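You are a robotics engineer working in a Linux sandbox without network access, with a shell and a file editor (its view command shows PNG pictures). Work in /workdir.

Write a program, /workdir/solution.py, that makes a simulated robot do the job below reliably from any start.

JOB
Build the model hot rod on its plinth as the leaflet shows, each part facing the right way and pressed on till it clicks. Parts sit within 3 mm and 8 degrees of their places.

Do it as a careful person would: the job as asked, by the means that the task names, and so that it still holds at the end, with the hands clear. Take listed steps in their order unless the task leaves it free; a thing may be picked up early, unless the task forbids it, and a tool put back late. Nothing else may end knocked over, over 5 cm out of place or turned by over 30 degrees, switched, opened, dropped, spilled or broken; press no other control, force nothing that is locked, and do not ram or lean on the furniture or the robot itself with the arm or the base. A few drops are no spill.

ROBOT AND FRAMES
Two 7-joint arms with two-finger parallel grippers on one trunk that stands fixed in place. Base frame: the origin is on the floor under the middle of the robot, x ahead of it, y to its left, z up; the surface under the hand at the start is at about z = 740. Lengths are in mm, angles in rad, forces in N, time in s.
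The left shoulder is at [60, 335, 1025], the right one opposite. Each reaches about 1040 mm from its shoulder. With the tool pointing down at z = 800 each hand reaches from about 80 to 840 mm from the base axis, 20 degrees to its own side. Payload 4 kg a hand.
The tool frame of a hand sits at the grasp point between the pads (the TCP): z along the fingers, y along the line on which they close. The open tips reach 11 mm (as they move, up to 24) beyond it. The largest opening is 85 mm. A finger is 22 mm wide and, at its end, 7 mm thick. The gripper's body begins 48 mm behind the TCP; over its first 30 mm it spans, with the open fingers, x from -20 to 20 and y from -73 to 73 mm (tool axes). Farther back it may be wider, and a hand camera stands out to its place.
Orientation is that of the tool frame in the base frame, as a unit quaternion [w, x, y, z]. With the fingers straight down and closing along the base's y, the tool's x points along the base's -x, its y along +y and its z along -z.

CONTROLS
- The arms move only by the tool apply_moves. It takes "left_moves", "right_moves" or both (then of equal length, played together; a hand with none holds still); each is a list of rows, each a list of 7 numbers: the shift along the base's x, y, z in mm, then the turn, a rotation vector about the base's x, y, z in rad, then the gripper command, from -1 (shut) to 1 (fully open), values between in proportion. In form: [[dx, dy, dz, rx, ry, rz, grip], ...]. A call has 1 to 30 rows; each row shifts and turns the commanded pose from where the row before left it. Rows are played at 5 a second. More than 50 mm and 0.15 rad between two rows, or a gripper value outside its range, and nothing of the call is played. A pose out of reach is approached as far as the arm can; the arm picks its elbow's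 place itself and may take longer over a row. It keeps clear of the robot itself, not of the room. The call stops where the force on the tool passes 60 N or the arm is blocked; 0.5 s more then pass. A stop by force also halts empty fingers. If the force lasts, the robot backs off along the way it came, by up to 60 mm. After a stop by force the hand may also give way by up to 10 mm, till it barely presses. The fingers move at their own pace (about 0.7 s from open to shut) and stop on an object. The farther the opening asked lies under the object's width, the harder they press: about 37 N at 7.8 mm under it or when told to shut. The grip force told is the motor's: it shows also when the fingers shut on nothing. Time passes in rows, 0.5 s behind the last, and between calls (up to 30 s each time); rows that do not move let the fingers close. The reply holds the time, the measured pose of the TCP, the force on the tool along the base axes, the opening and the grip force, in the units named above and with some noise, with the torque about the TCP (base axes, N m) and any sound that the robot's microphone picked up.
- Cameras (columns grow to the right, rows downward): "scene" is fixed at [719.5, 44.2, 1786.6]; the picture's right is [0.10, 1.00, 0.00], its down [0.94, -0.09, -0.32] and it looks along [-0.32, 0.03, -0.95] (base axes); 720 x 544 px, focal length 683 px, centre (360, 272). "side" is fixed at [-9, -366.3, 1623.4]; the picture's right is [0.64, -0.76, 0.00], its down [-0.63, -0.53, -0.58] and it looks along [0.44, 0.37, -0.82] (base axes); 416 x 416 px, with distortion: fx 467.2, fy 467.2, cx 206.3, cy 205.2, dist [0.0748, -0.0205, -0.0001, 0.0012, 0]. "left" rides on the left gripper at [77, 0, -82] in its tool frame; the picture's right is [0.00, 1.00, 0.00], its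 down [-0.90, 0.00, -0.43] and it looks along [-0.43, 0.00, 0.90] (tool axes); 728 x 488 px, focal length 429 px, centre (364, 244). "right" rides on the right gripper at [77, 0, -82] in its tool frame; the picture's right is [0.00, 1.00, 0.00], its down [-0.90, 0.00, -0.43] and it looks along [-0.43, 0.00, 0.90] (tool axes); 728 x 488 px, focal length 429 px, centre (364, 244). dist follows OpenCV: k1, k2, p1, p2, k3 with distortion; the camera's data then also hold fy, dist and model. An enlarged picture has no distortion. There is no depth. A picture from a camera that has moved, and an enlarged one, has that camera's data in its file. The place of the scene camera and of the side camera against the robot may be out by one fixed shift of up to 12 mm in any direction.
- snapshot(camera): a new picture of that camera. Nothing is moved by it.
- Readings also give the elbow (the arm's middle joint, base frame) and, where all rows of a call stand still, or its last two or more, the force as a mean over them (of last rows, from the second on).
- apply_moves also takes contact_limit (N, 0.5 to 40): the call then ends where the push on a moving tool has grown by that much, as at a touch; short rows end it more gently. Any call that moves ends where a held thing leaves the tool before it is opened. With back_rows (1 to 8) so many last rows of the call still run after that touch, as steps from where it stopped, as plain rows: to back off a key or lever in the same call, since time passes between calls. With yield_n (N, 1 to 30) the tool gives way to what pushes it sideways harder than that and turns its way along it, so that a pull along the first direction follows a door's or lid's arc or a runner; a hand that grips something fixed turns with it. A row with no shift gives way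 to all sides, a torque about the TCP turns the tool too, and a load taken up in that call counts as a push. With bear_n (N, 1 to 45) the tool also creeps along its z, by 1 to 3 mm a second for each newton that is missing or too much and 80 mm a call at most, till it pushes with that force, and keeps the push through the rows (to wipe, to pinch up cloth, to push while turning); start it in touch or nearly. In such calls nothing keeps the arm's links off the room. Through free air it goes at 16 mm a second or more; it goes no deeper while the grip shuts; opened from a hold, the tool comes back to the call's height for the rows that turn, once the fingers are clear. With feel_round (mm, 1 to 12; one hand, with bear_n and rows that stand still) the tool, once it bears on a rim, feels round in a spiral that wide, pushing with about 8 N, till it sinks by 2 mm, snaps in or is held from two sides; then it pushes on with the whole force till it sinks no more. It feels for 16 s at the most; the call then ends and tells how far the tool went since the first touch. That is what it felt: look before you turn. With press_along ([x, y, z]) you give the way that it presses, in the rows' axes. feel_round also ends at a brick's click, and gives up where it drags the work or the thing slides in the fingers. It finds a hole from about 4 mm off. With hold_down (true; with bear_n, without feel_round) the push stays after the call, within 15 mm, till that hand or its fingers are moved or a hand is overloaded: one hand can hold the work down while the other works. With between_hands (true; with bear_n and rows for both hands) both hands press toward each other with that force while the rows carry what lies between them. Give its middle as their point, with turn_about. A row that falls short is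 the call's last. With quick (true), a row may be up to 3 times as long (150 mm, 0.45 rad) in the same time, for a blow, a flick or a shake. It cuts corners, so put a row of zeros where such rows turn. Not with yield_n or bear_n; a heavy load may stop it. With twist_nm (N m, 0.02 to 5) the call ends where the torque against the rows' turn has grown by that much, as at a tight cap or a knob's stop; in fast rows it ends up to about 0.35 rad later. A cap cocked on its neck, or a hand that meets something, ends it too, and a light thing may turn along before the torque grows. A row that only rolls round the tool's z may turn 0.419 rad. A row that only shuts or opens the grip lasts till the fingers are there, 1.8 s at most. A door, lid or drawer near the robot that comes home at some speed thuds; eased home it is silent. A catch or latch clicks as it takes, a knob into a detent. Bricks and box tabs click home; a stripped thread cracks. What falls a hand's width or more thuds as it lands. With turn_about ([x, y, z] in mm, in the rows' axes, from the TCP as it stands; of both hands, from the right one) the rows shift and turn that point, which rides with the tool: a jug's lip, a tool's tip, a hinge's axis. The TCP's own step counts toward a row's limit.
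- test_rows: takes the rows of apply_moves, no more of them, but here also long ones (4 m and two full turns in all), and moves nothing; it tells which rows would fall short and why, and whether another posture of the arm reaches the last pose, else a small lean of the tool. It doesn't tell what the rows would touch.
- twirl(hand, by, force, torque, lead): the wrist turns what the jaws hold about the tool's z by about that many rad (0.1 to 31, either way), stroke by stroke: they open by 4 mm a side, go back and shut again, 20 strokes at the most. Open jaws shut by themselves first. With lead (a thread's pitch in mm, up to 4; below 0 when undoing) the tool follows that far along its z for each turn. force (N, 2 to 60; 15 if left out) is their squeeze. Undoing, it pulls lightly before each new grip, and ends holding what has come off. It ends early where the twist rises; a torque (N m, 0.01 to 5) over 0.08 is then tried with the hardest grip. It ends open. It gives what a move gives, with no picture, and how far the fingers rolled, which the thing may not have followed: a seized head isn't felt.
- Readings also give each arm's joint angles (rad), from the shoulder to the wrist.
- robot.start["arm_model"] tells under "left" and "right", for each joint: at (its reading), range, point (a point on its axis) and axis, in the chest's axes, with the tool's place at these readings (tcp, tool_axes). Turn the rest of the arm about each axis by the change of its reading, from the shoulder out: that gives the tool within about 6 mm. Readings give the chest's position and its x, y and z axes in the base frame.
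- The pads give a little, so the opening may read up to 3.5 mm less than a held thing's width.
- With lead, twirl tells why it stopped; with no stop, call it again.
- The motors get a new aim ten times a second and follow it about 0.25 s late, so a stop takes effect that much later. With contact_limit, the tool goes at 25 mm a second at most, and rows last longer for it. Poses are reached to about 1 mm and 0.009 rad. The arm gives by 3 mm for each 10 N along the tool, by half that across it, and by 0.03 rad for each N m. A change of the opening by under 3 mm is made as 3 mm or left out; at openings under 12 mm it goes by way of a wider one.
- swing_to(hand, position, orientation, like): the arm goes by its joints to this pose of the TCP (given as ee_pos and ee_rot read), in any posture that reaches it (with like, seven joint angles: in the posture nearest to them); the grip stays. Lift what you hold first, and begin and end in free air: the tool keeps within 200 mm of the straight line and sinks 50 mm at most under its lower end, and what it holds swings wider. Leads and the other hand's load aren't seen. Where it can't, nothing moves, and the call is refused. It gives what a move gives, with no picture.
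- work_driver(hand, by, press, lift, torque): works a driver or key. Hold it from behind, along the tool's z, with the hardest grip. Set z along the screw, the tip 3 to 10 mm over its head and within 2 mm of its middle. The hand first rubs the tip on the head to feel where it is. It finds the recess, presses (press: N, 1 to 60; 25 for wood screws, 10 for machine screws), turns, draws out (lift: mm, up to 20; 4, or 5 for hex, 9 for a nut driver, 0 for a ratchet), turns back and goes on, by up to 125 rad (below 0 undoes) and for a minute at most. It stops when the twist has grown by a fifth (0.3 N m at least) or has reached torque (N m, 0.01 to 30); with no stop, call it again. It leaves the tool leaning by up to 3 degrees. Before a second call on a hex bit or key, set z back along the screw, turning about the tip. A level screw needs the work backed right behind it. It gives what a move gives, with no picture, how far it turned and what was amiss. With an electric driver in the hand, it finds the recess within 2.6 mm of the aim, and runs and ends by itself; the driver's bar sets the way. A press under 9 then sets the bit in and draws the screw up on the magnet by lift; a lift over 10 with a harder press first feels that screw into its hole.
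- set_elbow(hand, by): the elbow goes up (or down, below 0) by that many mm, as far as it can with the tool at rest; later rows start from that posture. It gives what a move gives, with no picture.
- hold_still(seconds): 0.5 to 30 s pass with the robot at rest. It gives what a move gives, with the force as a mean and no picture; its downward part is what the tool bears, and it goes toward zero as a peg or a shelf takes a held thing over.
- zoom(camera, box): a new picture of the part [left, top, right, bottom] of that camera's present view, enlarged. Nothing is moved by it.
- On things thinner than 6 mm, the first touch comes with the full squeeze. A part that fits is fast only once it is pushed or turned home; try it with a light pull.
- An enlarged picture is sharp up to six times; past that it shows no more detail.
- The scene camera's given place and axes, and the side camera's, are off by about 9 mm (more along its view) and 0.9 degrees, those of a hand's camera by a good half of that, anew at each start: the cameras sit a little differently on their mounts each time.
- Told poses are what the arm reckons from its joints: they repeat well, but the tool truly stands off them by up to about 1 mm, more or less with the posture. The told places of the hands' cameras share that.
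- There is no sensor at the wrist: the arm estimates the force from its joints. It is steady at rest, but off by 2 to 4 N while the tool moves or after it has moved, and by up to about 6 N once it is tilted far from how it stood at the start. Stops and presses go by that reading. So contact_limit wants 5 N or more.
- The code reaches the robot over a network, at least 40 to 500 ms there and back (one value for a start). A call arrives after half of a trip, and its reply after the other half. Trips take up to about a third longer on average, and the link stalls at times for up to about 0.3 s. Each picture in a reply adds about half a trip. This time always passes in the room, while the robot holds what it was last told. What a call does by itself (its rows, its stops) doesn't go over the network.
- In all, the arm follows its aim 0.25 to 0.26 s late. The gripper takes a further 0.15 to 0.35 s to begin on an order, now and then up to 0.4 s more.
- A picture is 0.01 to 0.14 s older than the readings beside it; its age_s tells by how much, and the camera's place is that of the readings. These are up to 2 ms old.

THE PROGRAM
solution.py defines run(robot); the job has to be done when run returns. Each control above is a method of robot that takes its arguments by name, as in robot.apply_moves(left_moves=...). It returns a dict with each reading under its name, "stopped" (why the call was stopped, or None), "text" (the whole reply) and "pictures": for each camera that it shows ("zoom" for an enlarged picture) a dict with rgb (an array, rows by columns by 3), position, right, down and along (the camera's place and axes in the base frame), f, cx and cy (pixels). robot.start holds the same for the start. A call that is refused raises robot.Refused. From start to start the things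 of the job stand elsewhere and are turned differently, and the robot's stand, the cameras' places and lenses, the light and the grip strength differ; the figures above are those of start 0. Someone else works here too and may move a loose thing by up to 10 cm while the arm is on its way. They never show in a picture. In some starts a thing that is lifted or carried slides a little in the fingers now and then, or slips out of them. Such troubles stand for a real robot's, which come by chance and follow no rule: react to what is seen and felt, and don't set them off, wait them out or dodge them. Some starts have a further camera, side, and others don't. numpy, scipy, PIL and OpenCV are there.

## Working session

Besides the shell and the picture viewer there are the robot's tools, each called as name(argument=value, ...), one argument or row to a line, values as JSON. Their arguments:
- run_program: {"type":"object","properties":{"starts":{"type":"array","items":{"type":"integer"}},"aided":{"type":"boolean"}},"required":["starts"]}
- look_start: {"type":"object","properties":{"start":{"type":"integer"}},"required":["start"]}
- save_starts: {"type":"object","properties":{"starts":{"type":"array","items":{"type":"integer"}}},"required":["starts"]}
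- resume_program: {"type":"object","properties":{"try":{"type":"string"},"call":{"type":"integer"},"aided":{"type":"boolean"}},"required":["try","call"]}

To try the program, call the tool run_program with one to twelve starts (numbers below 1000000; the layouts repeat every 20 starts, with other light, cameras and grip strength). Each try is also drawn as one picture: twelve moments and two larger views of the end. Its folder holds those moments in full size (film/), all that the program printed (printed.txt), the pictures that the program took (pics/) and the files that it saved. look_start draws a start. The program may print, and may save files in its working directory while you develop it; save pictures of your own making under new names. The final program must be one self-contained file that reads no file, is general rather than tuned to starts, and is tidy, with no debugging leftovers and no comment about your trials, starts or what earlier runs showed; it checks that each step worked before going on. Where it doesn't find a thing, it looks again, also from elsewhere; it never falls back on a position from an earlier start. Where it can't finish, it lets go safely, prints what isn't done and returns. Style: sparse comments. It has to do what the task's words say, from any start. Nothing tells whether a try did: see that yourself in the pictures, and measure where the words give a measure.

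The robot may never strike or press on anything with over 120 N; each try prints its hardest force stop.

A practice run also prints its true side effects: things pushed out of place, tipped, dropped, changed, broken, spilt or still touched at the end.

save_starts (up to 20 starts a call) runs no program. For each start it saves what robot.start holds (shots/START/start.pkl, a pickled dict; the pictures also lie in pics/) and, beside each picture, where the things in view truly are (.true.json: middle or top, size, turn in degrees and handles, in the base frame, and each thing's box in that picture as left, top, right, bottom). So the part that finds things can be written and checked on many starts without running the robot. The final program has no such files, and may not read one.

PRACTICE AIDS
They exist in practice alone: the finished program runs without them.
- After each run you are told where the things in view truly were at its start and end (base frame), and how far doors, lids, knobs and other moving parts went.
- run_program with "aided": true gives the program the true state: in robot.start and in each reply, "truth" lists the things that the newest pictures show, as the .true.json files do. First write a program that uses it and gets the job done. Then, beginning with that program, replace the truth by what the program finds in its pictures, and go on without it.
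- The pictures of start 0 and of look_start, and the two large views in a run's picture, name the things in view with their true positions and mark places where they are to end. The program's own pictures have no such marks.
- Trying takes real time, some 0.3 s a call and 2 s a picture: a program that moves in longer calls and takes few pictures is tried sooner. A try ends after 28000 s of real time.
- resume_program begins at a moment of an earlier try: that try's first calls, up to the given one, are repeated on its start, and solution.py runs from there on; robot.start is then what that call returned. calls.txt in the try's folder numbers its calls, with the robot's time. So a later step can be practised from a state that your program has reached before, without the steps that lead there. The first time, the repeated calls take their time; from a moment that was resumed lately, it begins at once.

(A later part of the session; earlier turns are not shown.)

```bash
cd /workdir; cat src/c_vision.py src/c_zcolour.py src/g_search.py
```

```text
# ---------------------------------------------------------------- pictures

def sample(image, uv):
    """The image at pixel positions of shape (rows, columns, 2); zero outside it."""
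    return cv2.remap(image, np.ascontiguousarray(uv, np.float32), None, cv2.INTER_LINEAR)


def saturate(contrast):
    return contrast / (contrast + 0.035)


def contrast_along(field, normal):
    nx, ny = normal[:, :1], normal[:, 1:]
    return np.sqrt(np.maximum(field[..., 0] * (nx * nx - ny * ny) + field[..., 1] * 2 * nx * ny, 0))


class View:
    """A picture, the pose of its camera, and the solids that stand in the way in it."""

    def __init__(self, picture, correction=np.eye(4)):
        U, _, Vt = np.linalg.svd(np.array([picture[k] for k in ('right', 'down', 'along')], float).T)
        self.told = pose(picture['position'], U @ Vt)
        self.T = self.told @ correction
        self.rgb, self.f = np.ascontiguousarray(picture['rgb']), picture['f']
        self.middle = np.array([picture['cx'], picture['cy']]) - 0.5
        self.size = np.array(self.rgb.shape[1::-1])
        self.blockers = []
        self.levels = {}

    @property
    def eye(self):
        return self.T[:3, 3]

    @cached_property
    def softened(self):
        return cv2.GaussianBlur(self.rgb, (0, 0), self.f / 430)

    @cached_property
    def wood(self):
        """The colour that the table has round each 16th pixel."""
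        pixels = np.float32(self.softened[::16, ::16])
        warmth, green, _ = np.moveaxis(tints(pixels, self.hand.wood), -1, 0)
        weight = np.float32((abs(warmth) < 0.075) & (abs(green) < 0.04) & (self.free[::16, ::16] > 0))[..., None]
        spread = 25 * self.f / 16 / np.linalg.norm(self.on_level(self.size / 2, TABLE) - self.eye).clip(100, 600)
        sums = cv2.GaussianBlur(np.dstack([pixels * weight, weight]), (0, 0), spread)
        usual = self.hand.wood * np.median(pixels) / self.hand.wood.mean()
        return np.float32((sums[..., :3] + 0.02 * usual) / (sums[..., 3:] + 0.02))

    def colours(self, uv):
        return tints(sample(self.softened, uv), sample(self.wood, np.clip(uv, 0, self.size - 17) / 16))

    def project(self, points):
        q = (points - self.eye) @ self.T[:3, :3]
        depth = np.maximum(q[..., 2], 1.0)
        return q[..., :2] * (self.f / depth)[..., None] + self.middle, depth

    def rays(self, uv):
        xy = (np.asarray(uv, float) - self.middle) / self.f
        return unit(np.concatenate([xy, np.ones_like(xy[..., :1])], -1) @ self.T[:3, :3].T)

    def on_level(self, uv, z):
        rays = self.rays(uv)
        return self.eye + rays * ((z - self.eye[2]) / np.minimum(rays[..., 2:], -1e-3))

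    def shows(self, points, border=3):
        uv, _ = self.project(points)
        seen = ((uv > border) & (uv < self.size - 1 - border)).all(1)
        for solid, T in self.blockers:
            k, back = np.flatnonzero(seen), inverse(T)
            if len(k):
                seen[k] = ~solid.hides(apply(back, points[k]), apply(back, self.eye))
        return seen

    def behind(self, blockers):
        """The same view with more solids in the way."""
        view = copy(self)
        view.blockers = self.blockers + list(blockers)
        view.__dict__.pop('free', None)
        return view

    @cached_property
    def free(self):
        """255 where no blocker is in the way."""
        free = np.full(self.rgb.shape[:2], 255, np.uint8)
        for solid, T in self.blockers:
            for piece in solid.pieces:
                uv, depth = self.project(apply(T, piece))
                if depth.min() > 15:
                    cv2.fillConvexPoly(free, cv2.convexHull(uv.astype(np.int32)), 0)
        return cv2.erode(free, np.ones((15, 15)))

    def edge_field(self, level):
        """Squared relative contrast at double its direction's angle, at 1 / 2**level of the size."""
        if level not in self.levels:
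            image = self.rgb.astype(np.float32)
            for _ in range(level):
                image = cv2.pyrDown(image)
            image = cv2.GaussianBlur(image, (0, 0), 0.5 if level else 0.8)
            gx, gy = (cv2.Scharr(image, -1, *d, scale=1 / 32) for d in ((1, 0), (0, 1)))
            light = cv2.GaussianBlur(image.mean(2), (0, 0), 2.0) + 0.15 * image.mean() + 4
            field = np.dstack([(gx * gx - gy * gy).sum(2), 2 * (gx * gy).sum(2)])
            self.levels[level] = field / (light * light)[..., None]
        return self.levels[level]

    def edge_lines(self, points, tangents):
        """Pixel, image normal, and the world direction (in px per mm) that moves the edge along it."""
        uv, depth = self.project(points)
        along = unit(self.project(points + 0.1 * tangents)[0] - uv)
        normal = np.stack([-along[..., 1], along[..., 0]], -1)
        lean = -(normal * (uv - self.middle)).sum(-1) / self.f
        way = np.concatenate([normal, lean[..., None]], -1) @ self.T[:3, :3].T
        return uv, normal, way * (self.f / depth)[..., None]


def stitched(tiles):
    """Two rows of two pictures as one, with their exposures evened out."""
    def ratio(a, b):
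        return np.median((a.mean((1, 2)) + 1) / (b.mean((1, 2)) + 1))

    (a, b), (c, d) = tiles
    b = b * ratio(a[:, -2:], b[:, :2])
    c = c * ratio(a[-2:].swapaxes(0, 1), c[:2].swapaxes(0, 1))
    d = d * np.sqrt(ratio(c[:, -2:], d[:, :2]) * ratio(b[-2:].swapaxes(0, 1), d[:2].swapaxes(0, 1)))
    return np.vstack([np.hstack([a, b]), np.hstack([c, d])]).clip(0, 255).astype(np.uint8)


def visible_edges(view, shape, T):
    k = shape.seen_edges(apply(inverse(T), view.eye))
    return k[view.shows(apply(T, shape.edge_points[k]))]


def slide_onto(view, shape, T, reach):
    """The shift of the shape across the line of sight, within reach, that suits the picture best."""
    k = visible_edges(view, shape, T)
    if len(k) < 10:
        return np.zeros(3)
    uv, normal, way = view.edge_lines(apply(T, shape.edge_points[k]), shape.tangents[k] @ T[:3, :3].T)
    scale = np.linalg.norm(way, axis=1).mean()
    level = int(np.clip(np.log2(reach * scale / 10), 0, 3))
    steps = np.arange(-np.ceil(reach * scale / 2 ** level), np.ceil(reach * scale / 2 ** level) + 1)
    shifts = np.stack(np.meshgrid(steps, steps), -1).reshape(-1, 2)
    field = sample(view.edge_field(level), uv[:, None] / 2 ** level + shifts)
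    scores = shape.lengths[k] @ saturate(contrast_along(field, normal))
    return view.T[:3, :2] @ shifts[scores.argmax()] * 2 ** level / scale


class Matches:
    """The strongest image edges that lie within reach (mm) of each visible edge point of a shape."""

    def __init__(self, views, shape, T, reach, every=1):
        self.pivot = apply(T, shape.centre)
        found = [self.search(view, shape, T, reach, every) for view in views]
        self.index, self.ways, self.offsets, self.strengths, self.pixels = map(np.concatenate, zip(*found))
        self.lengths = shape.lengths[self.index] * every
        arms = apply(T, shape.edge_points[self.index]) - self.pivot
        self.jacobian = np.hstack([self.ways, np.cross(arms, self.ways)]).astype(np.float32)

    @staticmethod
    def search(view, shape, T, reach, every):
        k = visible_edges(view, shape, T)[::every]
        if not len(k):
            return k, np.zeros((0, 3)), np.zeros((0, 3)), np.zeros((0, 3)), np.zeros(0)
        uv, normal, way = view.edge_lines(apply(T, shape.edge_points[k]), shape.tangents[k] @ T[:3, :3].T)
        scale = np.linalg.norm(way, axis=1, keepdims=True)
        span = max(1.5 * reach * scale.mean(), 3)
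        level = int(np.clip(np.log2(span / 7), 0, 3))
        steps = np.arange(-np.ceil(span / 2 ** level) - 1, np.ceil(span / 2 ** level) + 2)
        field = sample(view.edge_field(level), uv[:, None] / 2 ** level + steps[:, None] * normal[:, None])
        contrast = contrast_along(field, normal)
        before, here, after = contrast[:, :-2], contrast[:, 1:-1], contrast[:, 2:]
        at = steps[1:-1] + np.clip(0.5 * (after - before) / np.maximum(2 * here - before - after, 1e-6), -1, 1)
        strength = np.where((here >= before) & (here > after), saturate(here), 0)
        best = np.arange(len(k))[:, None], np.argsort(-strength, axis=1)[:, :3]
        return k, way / scale, np.float32(at[best] * 2 ** level / scale), strength[best], 2 ** level / scale[:, 0]

    def nearest(self, steps, width):
        """For each step of the pose and each point: the offset of the edge it suits best, and how well."""
        width = np.float32(np.hypot(width, 0.55 * self.pixels))[:, None]
        misses = self.offsets - (np.float32(steps) @ self.jacobian.T)[..., None]
        suits = self.strengths * np.exp(-0.5 * np.minimum((misses / width) ** 2, 60))
        return self.offsets[np.arange(len(self.index)), suits.argmax(-1)], suits.max(-1)

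    def support(self):
        """How well each edge point is borne out by the picture, from 0 to 1."""
        return self.nearest(np.zeros(6), 0.3)[1]

    def information(self):
        return (self.jacobian.T * (self.lengths * self.support())) @ self.jacobian


def fit(views, shape, T, reaches=(3, 1.5, 0.8), stiffness=np.zeros((6, 6)), home=None, starts=24, every=1):
    """Moves the shape onto the pictures' edges, from several starts; stiffness (6x6) holds it to the pose home."""
    home = T if home is None else home
    scale = np.repeat([1, 0.6 * shape.radius], 3)
    draws = np.random.default_rng(0).normal(size=(starts, 6)) * (np.arange(starts) > 0)[:, None]
    for reach in reaches:
        m = Matches(views, shape, T, reach, every)
        away = np.r_[apply(home, shape.centre) - m.pivot, turn_vector(home[:3, :3] @ T[:3, :3].T)]
        spread = np.linalg.inv(np.diag((2.5 * scale / reach) ** 2) + stiffness / 10)
        steps = draws[:starts if reach > 1 else 1] @ np.linalg.cholesky(spread).T
        products = (m.jacobian[:, :, None] * m.jacobian[:, None]).reshape(-1, 36)
        damping = np.diag(0.5 * scale ** 2)
        for width in reach * np.array([0.35, 0.3, 0.25, 0.2, 0.2]):
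            offsets, suits = m.nearest(steps, width)
            w = np.float32(m.lengths * suits)
            H = (w @ products).reshape(-1, 6, 6) + stiffness + damping
            g = (w * offsets) @ m.jacobian + stiffness @ away + steps @ damping
            steps = np.linalg.solve(H, g[..., None])[..., 0]
        strain = np.einsum('ki,ij,kj->k', steps - away, stiffness, steps - away)
        T = nudged(T, steps[(m.nearest(steps, 0.2 * reach)[1] @ m.lengths - 0.5 * strain).argmax()], m.pivot)
    return T


def edge_support(views, shape, T):
    """Mean support of the shape's visible edges, and how many mm of them show."""
    m = Matches(views, shape, T, 0.8)
    return m.lengths @ m.support() / max(m.lengths.sum(), 1.0), m.lengths.sum()


# Warmth, greenness and log brightness against the wood: mean, spread, and the cost of another colour.
PAINTS = {
    'wood': ((0, 0.005, -0.1), (0.025, 0.02, 0.6), 0),
    'steel': ((-0.135, -0.02, 0), (0.04, 0.025, 0.7), 0.1),
    'glass': ((-0.19, -0.01, 0), (0.06, 0.03, 0.6), 0.3),
    'black': ((-0.14, -0.025, -1.0), (0.06, 0.03, 0.4), 0.5),
    'grille': ((-0.12, -0.02, -0.5), (0.07, 0.03, 0.8), 0.6),
    'white': ((-0.125, -0.02, 0.3), (0.04, 0.02, 0.4), 0.5),
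    'cream': ((-0.06, 0.01, 0.35), (0.035, 0.015, 0.4), 0.15),
    'orange': ((0.22, -0.04, -0.2), (0.08, 0.025, 0.6), 0.5),
    'blue': ((-0.42, -0.09, -0.1), (0.12, 0.04, 0.7), 0.5),
    'brass': ((0.2, 0.07, -0.3), (0.08, 0.025, 0.8), 0.5),
    'yellow': ((0.25, 0.11, -0.1), (0.09, 0.035, 0.6), 0.5),
    'green': ((-0.13, 0.17, -0.5), (0.08, 0.06, 0.6), 0.5),
    'red': ((0.35, -0.18, -0.8), (0.15, 0.07, 0.8), 0.5)}
COLOUR_WEIGHT = 0.12


def tints(rgb, wood):
    q = (rgb + np.float32(4)) / np.float32(wood + 4)
    total = q.sum(-1)
    return np.stack([(q[..., 0] - q[..., 2]) / total, 1.5 * q[..., 1] / total - 0.5, np.log(total / 3)], -1)


def likeness(colours, paint):
    mean, spread, _ = PAINTS[paint]
    return np.exp(-0.5 * (((colours - np.float32(mean)) / np.float32(spread)) ** 2).sum(-1))


def paint_evidence(colours, paint):
    """From about 1 where the colours are those of the paint to below 0 where they are not."""
    if paint not in PAINTS:
        return np.zeros(colours.shape[:-1], np.float32)
    own, cost = likeness(colours, paint), PAINTS[paint][2]
    return (1 + cost) * own / (own + likeness(colours, 'wood') + 0.1) - cost


def paint_support(views, shape, T):
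    """Mean evidence for the paints of the shape's visible faces, and how many square mm of them show."""
    total = area = 0.0
    for view in views:
        k, areas = shape.seen_spots(apply(inverse(T), view.eye))
        points = apply(T, shape.spots[k])
        seen = view.shows(points)
        if seen.any():
            paints, areas = shape.spot_paints[k[seen]], areas[seen]
            colours = view.colours(view.project(points[seen])[0][None])[0]
            total += sum(areas[paints == p] @ paint_evidence(colours[paints == p], p) for p in set(paints))
            area += areas.sum()
    return total / max(area, 1.0), area


# ---------------------------------------------------------------- finding the parts

SIGHTS = sphere_points(240)
BEARINGS = np.arange(8) * np.pi / 8
GROUND = TABLE + np.array([0, BOARD])
STOREYS = [TABLE + np.array(heights) for heights in ((15.6, 27), (38, DECK, 58), (68, 79, 90, 100))]
LYING = springs((50, 50, 1.2), (0.018, 0.018, 5))


def upright_on(ups, count):
    """All turns, count for each, that bring these directions of a part upward."""
    spins = np.array([turn(a * Z) for a in np.arange(count) * 2 * np.pi / count])
    return (spins[None] @ np.array([frame(up, across(up)).T for up in ups])[:, None]).reshape(-1, 3, 3)


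def resting_faces(shape):
    """The part's upward direction in each stable way of lying, and the angle at which it would topple."""
    inner = np.random.default_rng(0).uniform(shape.low, shape.high, (20000, 3))
    weight = inner[shape.distance(inner) < 0].mean(0)
    hull, found = ConvexHull(shape.corners), []
    sides = np.diff(shape.corners[hull.simplices], axis=1)
    for plane in hull.equations[np.argsort(-np.linalg.norm(np.cross(sides[:, 0], sides[:, 1]), axis=1))]:
        if all(plane[:3] @ up > -0.985 for up, _ in found):
            local = (shape.corners - weight) @ frame(plane[:3], across(plane[:3]))
            height = local[:, 2].max()
            margin = -ConvexHull(local[local[:, 2] > height - 0.15, :2], qhull_options='QJ').equations[:, 2].max()
            if margin > 0.3:
                found.append((-plane[:3], np.arctan2(margin, height)))
    return found


def resting(shape, R):
    """The pose of a shape, so turned, that touches the floor under the origin."""
    return pose(-R @ shape.centre * [1, 1, 0] - Z * (shape.corners @ R[2]).min(), R)


def laid_down(kind, T, floors):
    """The stable pose on one of the floors that is nearest to T."""
    up = max((T[:3, :3] @ up for up, _ in kind.faces), key=lambda up: up[2])
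    lying = resting(kind.shape, turn(unit(np.cross(up, Z)) * np.arccos(min(up[2], 1))) @ T[:3, :3])
    x, y, z = apply(T, kind.shape.centre) - apply(lying, kind.shape.centre)
    return shifted(lying, (x, y, min(floors, key=lambda floor: abs(floor - z))))


class Templates:
    """What a shape shows from each of many directions, as a fixed number of edge and surface points."""
    EDGES, SPOTS = 64, 24

    def __init__(self, shape):
        self.shape = shape
        edges, spots, self.weights = [], [], []
        for sight in SIGHTS:
            eye = shape.centre + 400 * sight
            k = shape.seen_edges(eye)
            lengths = np.cumsum(shape.lengths[k] * np.linalg.norm(np.cross(shape.tangents[k], sight), axis=1))
            edges.append(k[np.searchsorted(lengths, (np.arange(self.EDGES) + 0.5) / self.EDGES * lengths[-1])])
            k, areas = shape.seen_spots(eye)
            areas = np.cumsum(areas)
            spots.append(k[np.searchsorted(areas, (np.arange(self.SPOTS) + 0.5) / self.SPOTS * areas[-1])])
            self.weights.append(np.r_[[lengths[-1] / self.EDGES] * self.EDGES,
                                      [COLOUR_WEIGHT * areas[-1] / self.SPOTS] * self.SPOTS])
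        self.points = np.float32(np.hstack([shape.edge_points[edges], shape.spots[spots]]) - shape.centre)
        self.tangents, self.weights = np.float32(shape.tangents[edges]), np.float32(self.weights)
        self.paints, layers = np.unique(shape.spot_paints[spots].astype(str), return_inverse=True)
        self.layers = layers.reshape(len(SIGHTS), -1) + len(BEARINGS)

    def evidence(self, view, uv, pixels, reach):
        """Layers of the picture round uv, in cells: edges by their bearing, then the paints."""
        steps = (np.arange(4 * reach + 2) - 2 * reach - 0.5) * pixels / 2
        at = uv + np.stack(np.meshgrid(steps, steps), -1)
        level = int(np.clip(np.log2(pixels / 1.7), 0, 3))
        field = sample(view.edge_field(level), at / 2 ** level)
        size = np.linalg.norm(field, axis=2, keepdims=True) + 1e-9
        agree = np.maximum(-field @ np.float32([np.cos(2 * BEARINGS), np.sin(2 * BEARINGS)]) / size, 0)
        edges = cv2.dilate(saturate(np.sqrt(size)) * agree ** 2, np.ones((3, 3)))
        edges -= 0.2 + 0.4 * cv2.blur(edges.mean(2), (7, 7))[..., None]
        colours = view.colours(at)
        layers = np.dstack([edges] + [paint_evidence(colours, paint) for paint in self.paints])
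        layers *= sample(view.free, at)[..., None] / 255
        return layers.reshape(2 * reach + 1, 2, 2 * reach + 1, 2, -1).mean((1, 3)).transpose(2, 0, 1)

    def scores(self, view, place, turns, heights, moves, cell):
        """The evidence in one view for each turn of the shape, at each move from the place."""
        uv, depth = view.project(place)
        pixels = cell * view.f / depth
        to_cells = (view.project(place + np.eye(3))[0] - uv) / pixels
        sight = (unit(view.eye - place) @ turns @ SIGHTS.T).argmax(1)
        carry = np.float32(turns.transpose(0, 2, 1) @ to_cells)
        cells = np.rint(self.points[sight] @ carry + np.float32(heights[:, None, None] * to_cells[2])).astype(int)
        along = self.tangents[sight] @ carry
        bearing = np.rint(np.arctan2(along[..., 1], along[..., 0]) / BEARINGS[1]).astype(int) % len(BEARINGS)
        shifts, which = np.unique(np.rint(moves @ to_cells).astype(int), axis=0, return_inverse=True)
        reach = abs(cells).max() + abs(shifts).max()
        width = 2 * reach + 1
        index = (np.hstack([bearing, self.layers[sight]]) * width + cells[..., 1] + reach) * width + cells[..., 0] + reach
        used = np.zeros((len(BEARINGS) + len(self.paints)) * width ** 2, bool)
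        used[index] = True
        table = np.float32(self.evidence(view, uv, pixels, reach)).ravel()[np.flatnonzero(used)[:, None] + shifts @ [1, width]]
        rows = np.arange(len(turns) + 1) * index.shape[1]
        matrix = csr_matrix((self.weights[sight].ravel(), (np.cumsum(used) - 1)[index].ravel(), rows),
                            (len(turns), len(table)))
        return (matrix @ table)[:, which.ravel()]

    def search(self, views, xy, turns, floors, count):
        """The likeliest distinct poses near a spot of the table, each with its score."""
        shape = self.shape
        cell = shape.radius / 11
        corners = shape.outermost - shape.centre
        heights = -(turns[:, 2] @ corners.T).min(1) - 10
        place = np.r_[xy, min(floors) + 10]
        moves = np.array([(i * cell, j * cell, floor - min(floors)) for i in range(-8, 9) for j in range(-8, 9)
                          for floor in floors if i * i + j * j <= 68])
        total = np.zeros((len(turns), len(moves)), np.float32)
        for view in views:
            total += self.scores(view, place, turns, heights, moves, cell) / len(views)
            keep = np.argsort(-total.max(1))[:max(len(turns) // 4, 400)]
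            total, turns, heights = total[keep], turns[keep], heights[keep]
        found = []
        for scores, R, height in zip(total, turns, heights):
            if all(np.trace(T[:3, :3].T @ R) < 1 + 2 * np.cos(0.4) for _, T in found):
                found.append((scores.max(), pose(place + moves[scores.argmax()] + height * Z - R @ shape.centre, R)))
                if len(found) == count:
                    break
        return found


def judge(views, shape, T):
    """How much of the pictures a pose accounts for, and how well it does so (about 0.3 to 1 if right)."""
    (edges, length), (paints, area) = edge_support(views, shape, T), paint_support(views, shape, T)
    score = (edges - 0.2) * length + COLOUR_WEIGHT * paints * area
    return score / len(views), score / (0.5 * length + 0.7 * COLOUR_WEIGHT * area + 40)


def likely_spots(views, kind, middle, half, floors, count):
    """Places in a patch of the table that have the part's paints."""
    grid, shape = table_grid(middle, half, 3.0), kind.shape
    paints, shares = np.unique(shape.spot_paints.astype(str), return_counts=True)
    total = seen = 0
    for view in views:
        uv = view.project(np.dstack([grid, np.full(grid.shape[:2], np.mean(floors) + 14)]))[0]
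        colours, free = view.colours(uv), sample(view.free, uv) / 255
        total = total + free * np.max([np.minimum(3 * share / shares.sum(), 1) * paint_evidence(colours, paint).clip(0)
                                       for paint, share in zip(paints, shares)], 0)
        seen = seen + free
    response = cv2.GaussianBlur(total / (seen + 1), (0, 0), min(shape.radius / 8, 4))
    spots = []
    while len(spots) < count and response.max() > 0.02:
        spots.append(grid[np.unravel_index(response.argmax(), response.shape)])
        response[np.linalg.norm(grid - spots[-1], axis=2) < 0.8 * shape.radius] = 0
    return spots


def sightings(cell, views, kind, spots, floors, guesses=(), count=5):
    """Fitted poses of a part at these spots, the best first, as (score, quality, pose)."""
    def likeliest(turns):
        rough = []
        for xy in spots:
            seeing = [view for view in views if view.shows(np.r_[xy, max(floors) + 12][None], 15)[0]] or views
            rough += kind.templates.search(seeing, xy, turns, floors, count)
        rough.sort(key=lambda pair: -pair[0])
        return kind.distinct([T for _, T in rough], 4, 0.3)[:count]

    fitted = [fit(views, kind.shape, T) for T in [*guesses, *likeliest(kind.turns)]]
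    found = [(*judge(views, kind.shape, T), T) for T in fitted]
    pairs = [(T, laid_down(kind, T, floors)) for T in [*guesses, *fitted, *likeliest(kind.lying_turns)]]
    for lying in kind.distinct([lying for T, lying in pairs if gap(lying, T)[1] < 0.5], 1.0, 0.04):
        T = fit(views, kind.shape, lying, stiffness=LYING)
        score, quality = judge(views, kind.shape, T)
        found.append((1.12 * score, quality, T))
    return sorted((f for f in found if cell.has_room(kind.shape, f[2])), key=lambda f: -f[0])


def search_patch(cell, views, kinds, middle, half, floors):
    """Finds one part for each entry of kinds, as far as they show; gives (kind, pose) pairs."""
    views = [view.behind(cell.standing_over(floors) + cell.loose()) for view in views]
    found, missing = [], sorted(kinds, key=EASIEST_FIRST.index)
    for count, least in ((3, 0.4), (5, 0.3), (8, 0.22)) if min(floors) == TABLE else ((4, 0.4),):
        for kind in list(missing):
            spots = likely_spots(views, kind, middle, half, floors, count)
            for _, quality, T in sightings(cell, views, kind, spots, floors)[:1]:
                if quality > least:
                    found.append((kind, T))
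                    missing.remove(kind)
                    views = [view.behind([(kind.shape, T)]) for view in views]
    return found
```

```bash
cd /workdir; cat src/h_grasps.py; cat dev/dev.py dev/xr.py; cat dev/lib.py; cat dev/sum.sh dev/seg.sh dev/from.sh
```

```text
# ---------------------------------------------------------------- ways to hold a part

HALF_ROLL = pose(R=turn(np.pi * Z))
STEEPEST, REGRASP, ROOMY = 1.26, 4.0, 12.0
SPARE, SNUG = 9, 4  # how much wider than a part the fingers open: as a rule, and at the least


def pinches(shape, axis):
    """Sound pinches along an axis, each as (tool pose on the part, width, middle of contact, its spread)."""
    u = across(axis)
    steps = np.arange(-np.ceil(shape.radius), shape.radius) + 0.5
    cells = (steps[:, None, None] * u + steps[:, None] * np.cross(axis, u)).reshape(-1, 3)
    cells += shape.centre - axis * (shape.centre @ axis)
    low, high = shape.spans(cells, axis)
    cells, low, high = (values[low < high] for values in (cells, low, high))
    found, pitch = [], np.sqrt(len(cells)) / 18 + 0.5
    for angle in np.arange(48) * np.pi / 24:
        R = frame(turn(angle * axis) @ u, axis)
        x, _, z = (cells @ R).T
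        sides = np.arange(-12, 13) * 1.3 * pitch + (x.min() + x.max()) / 2
        sides, tips = (v.reshape(-1, 1) for v in np.meshgrid(sides, np.arange(z.min() + 5, z.max() + 8, pitch)))

        def faces(margin):
            under = (abs(x - sides) < 11 + margin) & (z < tips + margin)
            return np.where(under, low, 99).min(1), np.where(under, high, -99).max(1)

        (bottom, top), (outer_bottom, outer_top) = faces(-1.5), faces(1.5)
        contact = (abs(x - sides) < 11) & (z < tips) & (low < bottom[:, None] + 0.6) & (high > top[:, None] - 0.6)
        sound = (outer_top - top < 0.25) & (bottom - outer_bottom < 0.25) & (contact.sum(1) > 5)
        sound &= ~((abs(x - sides) < 20) & (z < tips - 40)).any(1) & (top - bottom < 76)
        for k in np.flatnonzero(sound):
            width, level, touched = top[k] - bottom[k], (top[k] + bottom[k]) / 2, cells[contact[k]]
            found.append((pose(R @ (sides[k, 0], level, tips[k, 0] - tip_reach(width)), R), width,
                          touched.mean(0) + level * axis, np.sqrt(touched.var(0).sum())))
    return found


def tilt_of(tools):
    return np.arccos(np.clip(-tools[..., 2, 2], -1, 1))


@lru_cache(None)
def swept_hand(width, spare=SPARE):
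    """The space that the gripper needs to close on a thing of this width, and points on its surface."""
    opening = min(width + spare, 85)
    pad = box(11, (width / 2, opening / 2 + 7.5), (tip_reach(opening) - 37.5, tip_reach(width)))
    solid = Solid([pad, pad * [1, -1, 1]] + gripper(opening).pieces[2:])
    fine, coarse = solid.surface(3.0)[0], solid.surface(9.0)[0]
    return solid, np.vstack([fine[fine[:, 2] > -40], coarse[coarse[:, 2] <= -40], *solid.pieces[:2]])


def tightest(tool, width, things, spare=SPARE):
    """The least room between the gripper and the things, with a point and its distance that prove it."""
    solid, points = swept_hand(round(width), spare)
    points = apply(tool, points)
    found = (ROOMY, np.zeros(3), ROOMY)
    for shape, T in things:
        local = apply(inverse(T), points)
        near = np.flatnonzero(((local > shape.low - ROOMY) & (local < shape.high + ROOMY)).all(1))
        if not len(near):
            continue
        apart = shape.distance(local[near])
        if shape in (MAT, RACK):
            apart = np.where(apart > 0, 3 * apart + 1.3, apart)
        if apart.min() < found[0]:
            found = (apart.min(), points[near[apart.argmin()]], max(apart.min(), 0))
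        if shape not in (MAT, RACK) and apart.min() < found[0] + 4:
            theirs = apply(T, shape.edge_points)
            apart = solid.distance(apply(inverse(tool), theirs))
            if apart.min() < found[0]:
                found = (apart.min(), theirs[apart.argmin()], 0)
    return found


def floor_cost(tools, width, floor):
    """What speaks against each of these tool poses over a floor of this height."""
    solid = swept_hand(round(width))[0]
    tilt, room = tilt_of(tools), (tools[:, 2, :3] @ solid.outermost.T).min(1) + tools[:, 2, 3] - floor
    return np.where((tilt < STEEPEST) & (room > 0.1), tilt ** 2 + 2 / np.maximum(room, 1), np.inf)


def room_cost(room):
    return np.where(room > 1.2, 5 / np.maximum(room, 1), np.inf)


class Grasps:
    """All pinches on a kind of part, what speaks against each, and how they turn it over on the table."""

    def __init__(self, kind):
        found = [pinch for axis in kind.pinch_axes for pinch in pinches(kind.shape, axis)]
        found += [(G @ HALF_ROLL, *rest) for G, *rest in found]
        self.tools, self.widths, middles, spreads = (np.array(v) for v in zip(*found))
        self.by_width = [(w, np.flatnonzero(self.widths.round() == w)) for w in np.unique(self.widths.round())]
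        self.family = np.unique(self.tools[:, :3, :3].round(3) + 0.0, axis=0, return_inverse=True)[1].ravel()
        on_pad = np.einsum('nji,nj->ni', self.tools[:, :3, :3], middles - self.tools[:, :3, 3])
        depths = np.minimum(tip_reach(self.widths) - on_pad[:, 2], 12 - abs(on_pad[:, 0])).clip(1, 12)
        self.costs = (5 / (np.minimum(spreads, 7) + 0.5) + 9 / depths
                      + 0.03 * np.linalg.norm(middles - kind.shape.centre, axis=1))
        axes = self.tools[:, :3, 1]
        lever = np.linalg.norm(np.cross(middles * [1, 1, 0], axes), axis=1)
        self.push_costs = np.where(abs(axes[:, 2]) < 0.3, np.minimum(20 * lever / spreads ** 2, 16) + 16 / spreads ** 2, np.inf)
        self.push_costs += 4 * kind.round * (self.tools[:, 2, 0] < 0)  # a camera over the car is in the other hand's way
        faces = [face for face in kind.faces if face[1] > 0.11] + [(X, 0)] * kind.round
        self.rests = [resting(kind.shape, frame(up, across(up)).T) for up, _ in faces]
        self.releases = [(k, T, 0.3 / (topple + 0.1)) for k, (T, (_, topple)) in enumerate(zip(self.rests, faces))]
        for k, (up, topple) in enumerate(faces):
            self.releases += [(k, shifted(self.rests[k], height * Z), 0.3 / topple + height / 4)
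                              for height in (3.5, 6.5) if topple > 0.25]
            self.releases += [(k, resting(kind.shape, self.rests[k][:3, :3] @ turn(lean * axis)), 0.3 / topple + 3)
                              for axis in kind.pinch_axes if abs(axis @ up) < 0.25 and topple > 0.25
                              for lean in min(0.26, 0.55 * topple) * np.array([1, -1])]
        self.taking = np.array([self.floor_costs(T, 0) for T in self.rests]) + self.costs
        self.leaving = np.array([self.floor_costs(T, 0) + cost + REGRASP for _, T, cost in self.releases])

    def floor_costs(self, T, floor):
        costs = np.empty(len(self.tools))
        for width, k in self.by_width:
            costs[k] = floor_cost(T @ self.tools[k], width, floor)
        return costs

    def mount_costs(self, T):
        tilt = tilt_of(T @ self.tools)
        return np.where(tilt < 0.9, 25 * tilt ** 2 + self.push_costs, np.inf)


class Rooms:
    """Upper bounds on the room that each grasp has at one pose of the part, made exact on demand."""

    def __init__(self, grasps, T, things, wanted, spare=SPARE):
        self.grasps, self.tools, self.things, self.spare = grasps, T @ grasps.tools, things, spare
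        self.bounds = np.where(wanted, ROOMY, 0)
        self.exact = ~wanted

    def settle(self, k):
        """Works out grasp k, and what follows for the others; tells whether that was known already."""
        if self.exact[k]:
            return True
        room, point, apart = tightest(self.tools[k], self.grasps.widths[k], self.things, self.spare)
        for width, j in self.grasps.by_width:
            j = j[(self.bounds[j] > max(apart, 1.2)) & ~self.exact[j]]
            if len(j):
                local = np.einsum('nji,nj->ni', self.tools[j, :3, :3], point - self.tools[j, :3, 3])
                solid = swept_hand(round(width), self.spare)[0]
                self.bounds[j] = np.minimum(self.bounds[j], solid.distance(local).clip(0) + apart)
        self.bounds[k], self.exact[k] = room, True
        return False


class Kind:
    """A kind of part: it is best pressed on over its crown, and twins are the turns that leave it as it is.

    It goes on leaning about its y axis where that keeps the gripper off the parts behind it."""

    def __init__(self, name, side, model, pinch_axes, crown, twins=(0,), depth=5.0, lean=0.0):
        self.name, self.side, self.pinch_axes, self.crown, self.depth = name, side, pinch_axes, crown, depth
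        self.shape, self.lean = Shape(*model), pose(R=turn(lean * Y))
        self.twins = [pose(R=turn(a * Z)) for a in twins]
        self.round = len(twins) > 2

    @cached_property
    def faces(self):
        return resting_faces(self.shape)

    @cached_property
    def templates(self):
        return Templates(self.shape)

    @cached_property
    def grasps(self):
        return Grasps(self)

    @cached_property
    def turns(self):
        ups = [turn(a * Y) @ Z for a in np.linspace(0, np.pi, 17)] if self.round else sphere_points(250)
        return upright_on(ups, 36)

    @cached_property
    def lying_turns(self):
        return upright_on([Z, -Z, X] if self.round else [up for up, _ in self.faces], 48)

    def distinct(self, poses, distance, angle):
        kept = []
        for T in poses:
            if not any(self.same(T, other, distance, angle) for other in kept):
                kept.append(T)
        return kept

    def same(self, A, B, distance=3.0, angle=0.3):
        return any(np.less(gap(A @ twin, B, self.shape.centre), (distance, angle)).all() for twin in self.twins)


SPINS, HALF_TURNS = np.arange(24) * np.pi / 12, (0, np.pi)
NARROW = Kind('narrow wheel', 'left', wheel_model(20.0, 12.0), [Y], (0, 0, 12), SPINS, 8.7)
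WIDE = Kind('wide wheel', 'right', wheel_model(24.9, 22.0), [Y], (0, 0, 22), SPINS, 18.5)
ENGINE = Kind('engine block', 'left', engine_model(), [X, Y], (0, 0, 35))
BLOWER = Kind('blower', 'left', blower_model(), [X, Y, Z], (0, 0, 20))
SCOOP = Kind('air scoop', 'left', scoop_model(), [X, Y, Z], (2, 0, 18))
RADIATOR = Kind('radiator', 'left', radiator_model(), [X, Y], (0, 0, 44))
LAMPS = Kind('headlamp bar', 'left', lamps_model(), [X, Y, Z], (0, 0, 12), lean=-0.08)
EXHAUST = Kind('exhaust', 'left', exhaust_model(), [X, Y], (0, -5, 31))
BODY = Kind('body', 'right', body_model(), [X, Y], (0, 0, 9))
SEAT = Kind('seat', 'right', seat_model(), [X, Y, Z], (-3, 0, 11))
COLUMN = Kind('steering column', 'right', column_model(), [X, Y], (-3, 0, 42))
WINDSCREEN = Kind('windscreen', 'right', windscreen_model(), [X, Y], (0, 0, 33), HALF_TURNS)
ROLL_BAR = Kind('roll bar', 'right', roll_bar_model(), [X, Y], (0, 0, 64), HALF_TURNS)
TANK = Kind('tank', 'right', tank_model(), [X, Y], (0, 0, 35), HALF_TURNS)
EASIEST_FIRST = [BODY, ENGINE, SCOOP, RADIATOR, TANK, ROLL_BAR, WIDE, NARROW, EXHAUST, SEAT, BLOWER, WINDSCREEN,
                 LAMPS, COLUMN]

ENGINE_TOP, BLOWER_TOP, FLOOR, DASH = DECK + 30, DECK + 44.7, DECK + 8.5, DECK + 30.4
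LEAFLET = [(kind, pose((x, side * y, z), frame(side * Y, side * X)))
           for kind, (x, y, z) in ((NARROW, FRONT_AXLE), (WIDE, REAR_AXLE)) for side in (1, -1)] + [
    (ENGINE, pose((-48, 0, DECK))),
    (EXHAUST, pose((-48, -31, DECK))), (EXHAUST, pose((-48, 31, DECK)) @ HALF_ROLL),
    (BLOWER, pose((-48, 0, ENGINE_TOP))), (SCOOP, pose((-48, 0, BLOWER_TOP))),
    (LAMPS, pose((-104, 0, DECK))), (RADIATOR, pose((-87, 0, DECK))),
    (BODY, pose((26, 0, DECK))),
    (COLUMN, pose((9, -12.5, FLOOR))), (SEAT, pose((40, -12.5, FLOOR))), (SEAT, pose((40, 12.5, FLOOR))),
    (WINDSCREEN, pose((-6, 0, DASH))),
    (TANK, pose((97, 0, DECK))), (ROLL_BAR, pose((73, 0, DECK)))]


import pickle as _pk, time as _time, os as _os
_REC=[]; _IMS=[]; _T0=_time.time(); _CELL=[None]; _N=[0]
def _fmt(x):
    if isinstance(x,np.ndarray) and x.shape==(4,4): return str(x[:3,3].round(1))+str(np.degrees(turn_vector(x[:3,:3])).round(0))
    if isinstance(x,np.ndarray): return str(x.round(2) if x.size and abs(x).max()<3 else x.round(1))
    if isinstance(x,(list,tuple)): return '('+' '.join(map(_fmt,x))+')'
    if isinstance(x,(float,np.floating)): return '%.2f'%x
    return str(x)
def note(*a,show=None):
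    c=_CELL[0]; line=' '.join(map(_fmt,a))
    with open('log.txt','a') as f: f.write('%d t%.0f r%.0f v%d '%(_N[0],c.reading['time_s'] if c else 0,_time.time()-_T0,len(_REC))+line+'\n')
    if show is not None:
        with open('fits.pkl','ab') as f: _pk.dump((a[0],[v.number for v in show[0]],next((k.name for k in EASIEST_FIRST if k.shape is show[1]),'car'),show[2],line),f)
_look=Hand.look
def _rec_look(self,*a,**k):
    v=_look(self,*a,**k); R=v.told[:3,:3]; c=self.cell
    r=dict(tag='',hand=self.name,tool=v.tool,opening=self.opening,corr=self.correction.copy(),time=c.reading['time_s'],wood=self.wood,other=(self.other.T,self.other.opening),
        held=(self.held.kind.name if self.held else None,self.hold),plinth=c.plinth,built=len(c.built),
        pic=dict(rgb=cv2.imencode('.jpg',v.rgb[...,::-1],[1,95])[1],position=v.told[:3,3],right=R[:,0],down=R[:,1],along=R[:,2],f=v.f,cx=v.middle[0]+.5,cy=v.middle[1]+.5))
    with open('views.pkl','ab') as f: _pk.dump(r,f)
    v.number=len(_REC); _REC.append(0)
    return v
Hand.look=_rec_look
class _Counting:
    def __init__(s,r,start=None): s._r=r; s.start=start or r.start; s.Refused=r.Refused
    def __getattr__(s,n):
        f=getattr(s._r,n)
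        def g(**k):
            _N[0]+=1
            r=f(**k)
            if r.get('stopped') or r.get('heard'): note('   !',n,str(r.get('stopped'))[:150],r.get('heard') or '')
            return r
        return g
def _state(c):
    st={k:v for k,v in c.robot.start.items() if k!='pictures'}
    st['pictures']={h:dict(c.robot.start['pictures'][h],rgb=np.zeros_like(c.robot.start['pictures'][h]['rgb'])) for h in HANDS}
    return dict(start=st,n=_N[0],plinth=c.plinth,stand=c.stand,mats=c.mats,boards=[(s is MAT,T) for s,T in c.boards],built=len(c.built),
        parts=[(EASIEST_FIRST.index(p.kind),p.T,p.last_seen,p.sure) for p in c.parts],
        hands={n:(h.correction,h.wood,h.command,c.parts.index(h.held) if h.held else None,h.hold,getattr(h,'width',0)) for n,h in c.hands.items()},reading={k:v for k,v in c.reading.items() if k!='pictures'})
def checkpoint(c,name):
    _pk.dump(_state(c),open(f'state_{name}.pkl','wb')); note('== checkpoint',name)
def restore(robot,path):
    S=_pk.load(open(path,'rb')); now=robot.start
    c=Cell(_Counting(robot,S['start'])); c.reading=now or S['reading']; _N[0]=S['n']; _CELL[0]=c
    c.plinth,c.stand,c.mats=S['plinth'],S['stand'],S['mats']; c.boards=[(MAT if m else RACK,T) for m,T in S['boards']]
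    c.built+=[(k.shape,T) for k,T in LEAFLET[:S['built']-1]]; c.car=Assembly(c.built); c.parts=[]; c.clicks=S['built']-1
    for k,T,seen,sure in S['parts']:
        p=Part(EASIEST_FIRST[k]); p.T,p.last_seen,p.sure=T,seen,sure; c.parts.append(p)
    for n,(corr,wood,cmd,held,hold,w) in S['hands'].items():
        h=c.hands[n]; h.correction,h.wood,h.command,h.hold,h.width=corr,wood,cmd,hold,w; h.held=None if held is None else c.parts[held]
    return c
def fresh(robot):
    c=_CELL[0]=Cell(_Counting(robot)); return c

_travel=Hand.travel
def _tr(self,goal):
    if self.held:
        q=self.q; P=[]
        for g in self.route(goal): P.append(self.arm.forward(np.linspace(q,g,9))[0][:,:3,3]); q=g
        P=np.vstack(P); note('carry',len(P)//9,(P.min(0)-self.cell.plinth[:3,3]).round(),(P.max(0)-self.cell.plinth[:3,3]).round())
    _travel(self,goal)
Hand.travel=_tr

FROM=None
_run,_survey,_build,_Cell=run,survey,build,Cell
def survey(c):
    if not FROM: _survey(c); checkpoint(c,'m0'); print('unseen',[p.kind.name for p in c.parts if p.T is None])
def build(c,kind,place):
    n=next(i for i,s in enumerate(LEAFLET) if s[1] is place)
    if n>=len(c.built)-1: _build(c,kind,place); checkpoint(c,'m%d'%(n+1))
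def run(robot):
    global Cell
    c=restore(robot,FROM) if FROM else fresh(robot)
    Cell=lambda r:c
    _run(robot)
import sys,glob,pickle,os,time,json
sys.path.insert(0,'/workdir/dev')
from sheet import load,sheet
for _f in sorted(glob.glob('/workdir/src/*.py')): exec(compile(open(_f).read(),_f,'exec'))
def note(*a,show=None): print(*[round(x,2) if isinstance(x,float) else x for x in a])
np.set_printoptions(precision=2,suppress=True,linewidth=200)
def overlay(view,items,crop=None,size=None,label='',flip=False):
    im=(255*(view.rgb/255.)**0.8).astype('u1')
    pts=[]
    for shape,T in items:
        k=visible_edges(view,shape,T); P=apply(T,shape.edge_points[k]); t=shape.tangents[k]@T[:3,:3].T*shape.lengths[k,None]*0.3
        pts.append((view.project(P-t)[0],view.project(P+t)[0]))
    s=1; o=np.zeros(2)
    if crop is not None:
        uv=view.project(np.vstack([apply(T,sh.corners) for sh,T in items]))[0]; c=(uv.min(0)+uv.max(0))/2; r=(uv.max(0)-uv.min(0)).max()/2*crop
        s=size/2/r; o=c-r
        im=cv2.warpAffine(im,np.array([[s,0,-o[0]*s],[0,s,-o[1]*s]]),(size,size),flags=cv2.INTER_LINEAR)
    for A,B in pts:
        for a,b in zip((A-o)*s*16,(B-o)*s*16): cv2.line(im,tuple(a.astype(int).tolist()),tuple(b.astype(int).tolist()),(0,255,60),1,cv2.LINE_AA,4)
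    if flip: im=im[::-1,::-1].copy()
    cv2.putText(im,label,(4,16),0,0.5,(255,0,255),1,cv2.LINE_AA)
    return im
def yawpose(p,deg): return pose(p,turn(Z*np.radians(deg)))
class H_:
    def __init__(s,name): s.name=name; s.correction=np.eye(4); s.wood=np.array([127.,100,76])
def loadv(run,tags=None):
    S=load(run); hands={h:H_(h) for h in HANDS}; out=[]
    for k,s in enumerate(S):
        if tags and not any(s['tag'].startswith(t) for t in tags): continue
        im=s['pic']['rgb']
        if im.shape[1]>800: s['pic']['rgb']=stitched([[im[:488,:728],im[:488,728:]],[im[488:,:728],im[488:,728:]]])
        v=View(s['pic'],s['corr']); v.hand=hands[s['hand']]; v.tool=s['tool']; v.tag=s['tag']; v.number=k; v.rec=s
        v.blockers=[(fingers(round(s['opening'])),s['tool'])]; out.append(v)
    return out,hands
def pp(T): return str(T[:3,3].round(1))+str(np.degrees(turn_vector(T[:3,:3])).round(2))
def ortho(v,T,O,U,V,ur,vr,k=8,grid=5,label=''):
    u=np.arange(ur[0],ur[1],1/k); w=np.arange(vr[1],vr[0],-1/k)
    P=np.array(O,float)+u[None,:,None]*np.array(U,float)+w[:,None,None]*np.array(V,float)
    im=sample(v.rgb,v.project(apply(T,P))[0]); im=(255*(im/255.)**0.8).astype('u1'); g=im.copy()
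    for a in np.arange(np.ceil(ur[0]/grid)*grid,ur[1],grid):
        x=int(round((a-ur[0])*k)); cv2.line(g,(x,0),(x,9999),(0,255,255),1)
    for a in np.arange(np.ceil(vr[0]/grid)*grid,vr[1],grid):
        y=int(round((vr[1]-a)*k)); cv2.line(g,(0,y),(9999,y),(0,255,255),1)
    im=cv2.addWeighted(im,0.7,g,0.3,0)
    for a in np.arange(np.ceil(ur[0]/grid/2)*grid*2,ur[1],grid*2): cv2.putText(im,f'{a:.0f}',(int((a-ur[0])*k)-8,12),0,0.4,(255,255,0),1)
    for a in np.arange(np.ceil(vr[0]/grid/2)*grid*2,vr[1],grid*2): cv2.putText(im,f'{a:.0f}',(0,int((vr[1]-a)*k)+4),0,0.4,(255,255,0),1)
    cv2.putText(im,label,(30,im.shape[0]-6),0,0.5,(255,0,255),1)
    return im
class Cc: pass
def scene(st):
    """calibrated mat views of a start, by side, and the layout"""
    f=f'/workdir/dev/scene{st}.pkl'
    run={6:'010',0:'010'}.get(st,RUNS.get(st,'011'))+f'_start{st}'
    V,H=loadv(run)
    if not os.path.exists(f):
        views=V[:6]; c=Cc()
        g=sweep(views, CHASSIS, (480, 40), (240, 330), np.arange(0, 360, 4), 4); T=best_of((rough_support(views,CHASSIS,T),T) for T in g)[1]
        g=sweep(views, STAND, T[:2, 3] + (190, 0), (130, 200), np.arange(-24, 25, 3), 4); S=best_of((rough_support(views,STAND,T),T) for T in g)[1]
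        c.plinth=calibrate([v for v in V[6:] if v.tag!='mat' and v.size[0]>800],T)[0]
        for v in V: v.T=v.told@v.hand.correction
        c.stand=best_fit(views,STAND,[S])[1]; c.boards=[]
        for side in (1,-1):
            M=find_board(c,views,MAT,c.plinth[:2,3]+(20,290*side),(130,150),np.arange(-9,10,3))
            vs=[v for v in V if v.tag=='mat' and (v.hand.name=='left')==(side>0)]
            if edge_support(vs,MAT,M)[1]>1000: M=best_fit(vs,MAT,[M])[1]
            c.boards.append((MAT,M))
            c.boards.append((RACK,find_board(c,vs+views,RACK,M[:2,3]+(-175,0),(60,130),np.arange(-36,37,4))))
        pickle.dump(dict(plinth=c.plinth,stand=c.stand,boards=[T for _,T in c.boards],corr={h:H[h].correction for h in H}),open(f,'wb'))
    L=pickle.load(open(f,'rb')); c=Cc(); c.plinth,c.stand=L['plinth'],L['stand']; c.boards=list(zip((MAT,RACK,MAT,RACK),L['boards'])); c.parts=[]
    for v in V: v.T=v.told@L['corr'][v.hand.name]
    c.views={h:[v for v in V if v.tag=='mat' and v.hand.name==h] for h in HANDS}; c.mats=dict(zip(HANDS,L['boards'][::2]))
    for h in HANDS:
        g=table_grid(c.plinth[:2,3],(120,400),10); px=[on_grid(v,v.softened,g,TABLE)[on_grid(v,v.free,g,TABLE)>0] for v in V[:6] if v.hand.name==h]
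        H[h].wood=np.median(np.vstack(px),0)
    c.truth={}
    for j in glob.glob(f'/workdir/shots/{st%20}/pics/*.true.json'):
        for t in json.load(open(j))['things']: c.truth[(t['name'],tuple(t['centre']))]=t
    c.truth=list(c.truth.values())
    return c
RUNS={}
_src=open('/workdir/dev/dev.py').read()
exec(_src[_src.index("class _Counting"):_src.index("def checkpoint")]); exec(_src[_src.index("def restore"):_src.index("_travel=")]); import pickle as _pk; _N=[0]; _CELL=[None]
class NoRobot:
    start=None; Refused=RuntimeError
def state(run,name): return restore(NoRobot(),glob.glob(f'/workdir/runs/{run}*/state_{name}.pkl')[0])
def _all(f):
    out=[]
    with open(f,'rb') as h:
        while True:
            try: out.append(pickle.load(h))
            except EOFError: return out
def views_of(run):
    d=glob.glob(f'/workdir/runs/{run}'+'*'*(run[-1]!='/'))[0]; R=_all(d+'/views.pkl') if os.path.exists(d+'/views.pkl') else []; cache={}
    def get(k):
        if k not in cache:
            s=R[k]; v=View(dict(s['pic'],rgb=cv2.imdecode(s['pic']['rgb'],1)[...,::-1]),s['corr']); v.hand=H_(s['hand']); v.hand.correction=s['corr']
            if s['wood'] is not None: v.hand.wood=s['wood']
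            v.tool=s['tool']; v.rec=s; v.number=k
            v.blockers=[(fingers(round(s['opening'])),s['tool']),(gripper(round(s['other'][1])),s['other'][0])]; cache[k]=v
        return cache[k]
    return get,R,(_all(d+'/fits.pkl') if os.path.exists(d+'/fits.pkl') else [])
KIND={k.name:k for k in EASIEST_FIRST}
@lru_cache(None)
def car_of(n): return Assembly([(CHASSIS,np.eye(4))]+[(k.shape,T) for k,T in LEAFLET[:n-1]])
def grid_of(ims,cols,out):
    h,w=ims[0].shape[:2]; ims=ims+[np.zeros_like(ims[0])]*(-len(ims)%cols)
    cv2.imwrite(out,np.vstack([np.hstack(ims[i:i+cols]) for i in range(0,len(ims),cols)])[...,::-1])
#!/bin/bash
# usage: sum.sh run  - one line for each part
W=400 dev/lg.sh $1 | python3 -c "
import sys,re
out=[];t0=0
for l in sys.stdin:
    f=l.split(None,4); m=f[4].strip() if len(f)>4 else ''
    if m.startswith('plan '): last=m
    if m.startswith('grip'): out.append('G')
    elif m.startswith('MISSED'): out.append('m')
    elif m.startswith('press ['): out.append('p')
    elif m.startswith('TROUBLE'): out.append('<'+re.sub(r'^the | hand did not get through|stopped in row \d+ ','',m[8:])[:${TW:-34}]+'>')
    elif m.startswith('refused'): out.append('R')
    elif m.startswith('noway'): out.append('n')
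    elif m.startswith('found') and t0: out.append('F')
    elif m.startswith('!') and ('pop' in m or 'thud' in m): out.append('!'+m.split()[-1])
    elif m.startswith('MOUNTED'): name=m; out.append('' if 'True True' in m else '('+' '.join(re.findall('True|False',m))+')')
    elif m.startswith('== checkpoint'):
        if t0 and (len(''.join(out))>${MIN:-5}): print(f[0],m.split()[-1],name.split()[1],''.join(out))
        out=[];t0=1
if out: print('END',''.join(out))
"
#!/bin/bash
# usage: seg.sh run from_checkpoint [exclude regex] ; N lines
W=${W:-170} dev/lg.sh $1 | awk -v a="checkpoint $2\$" '$0~a{p=1;next} /== checkpoint/{p=0} p' | grep -vE "${3:-zzzz}" | cut -d' ' -f1,4- | sed -n "${N:-1,40}p"
#!/bin/bash
# usage: from.sh run state
f=$(ls /workdir/runs/$1*/state_$2.pkl); echo "FROM='$f'" > /tmp/from.py; /workdir/mk.sh /workdir/dev/xr.py /tmp/from.py $3; grep "checkpoint $2\$" $(dirname $f)/log.txt; echo $f
```

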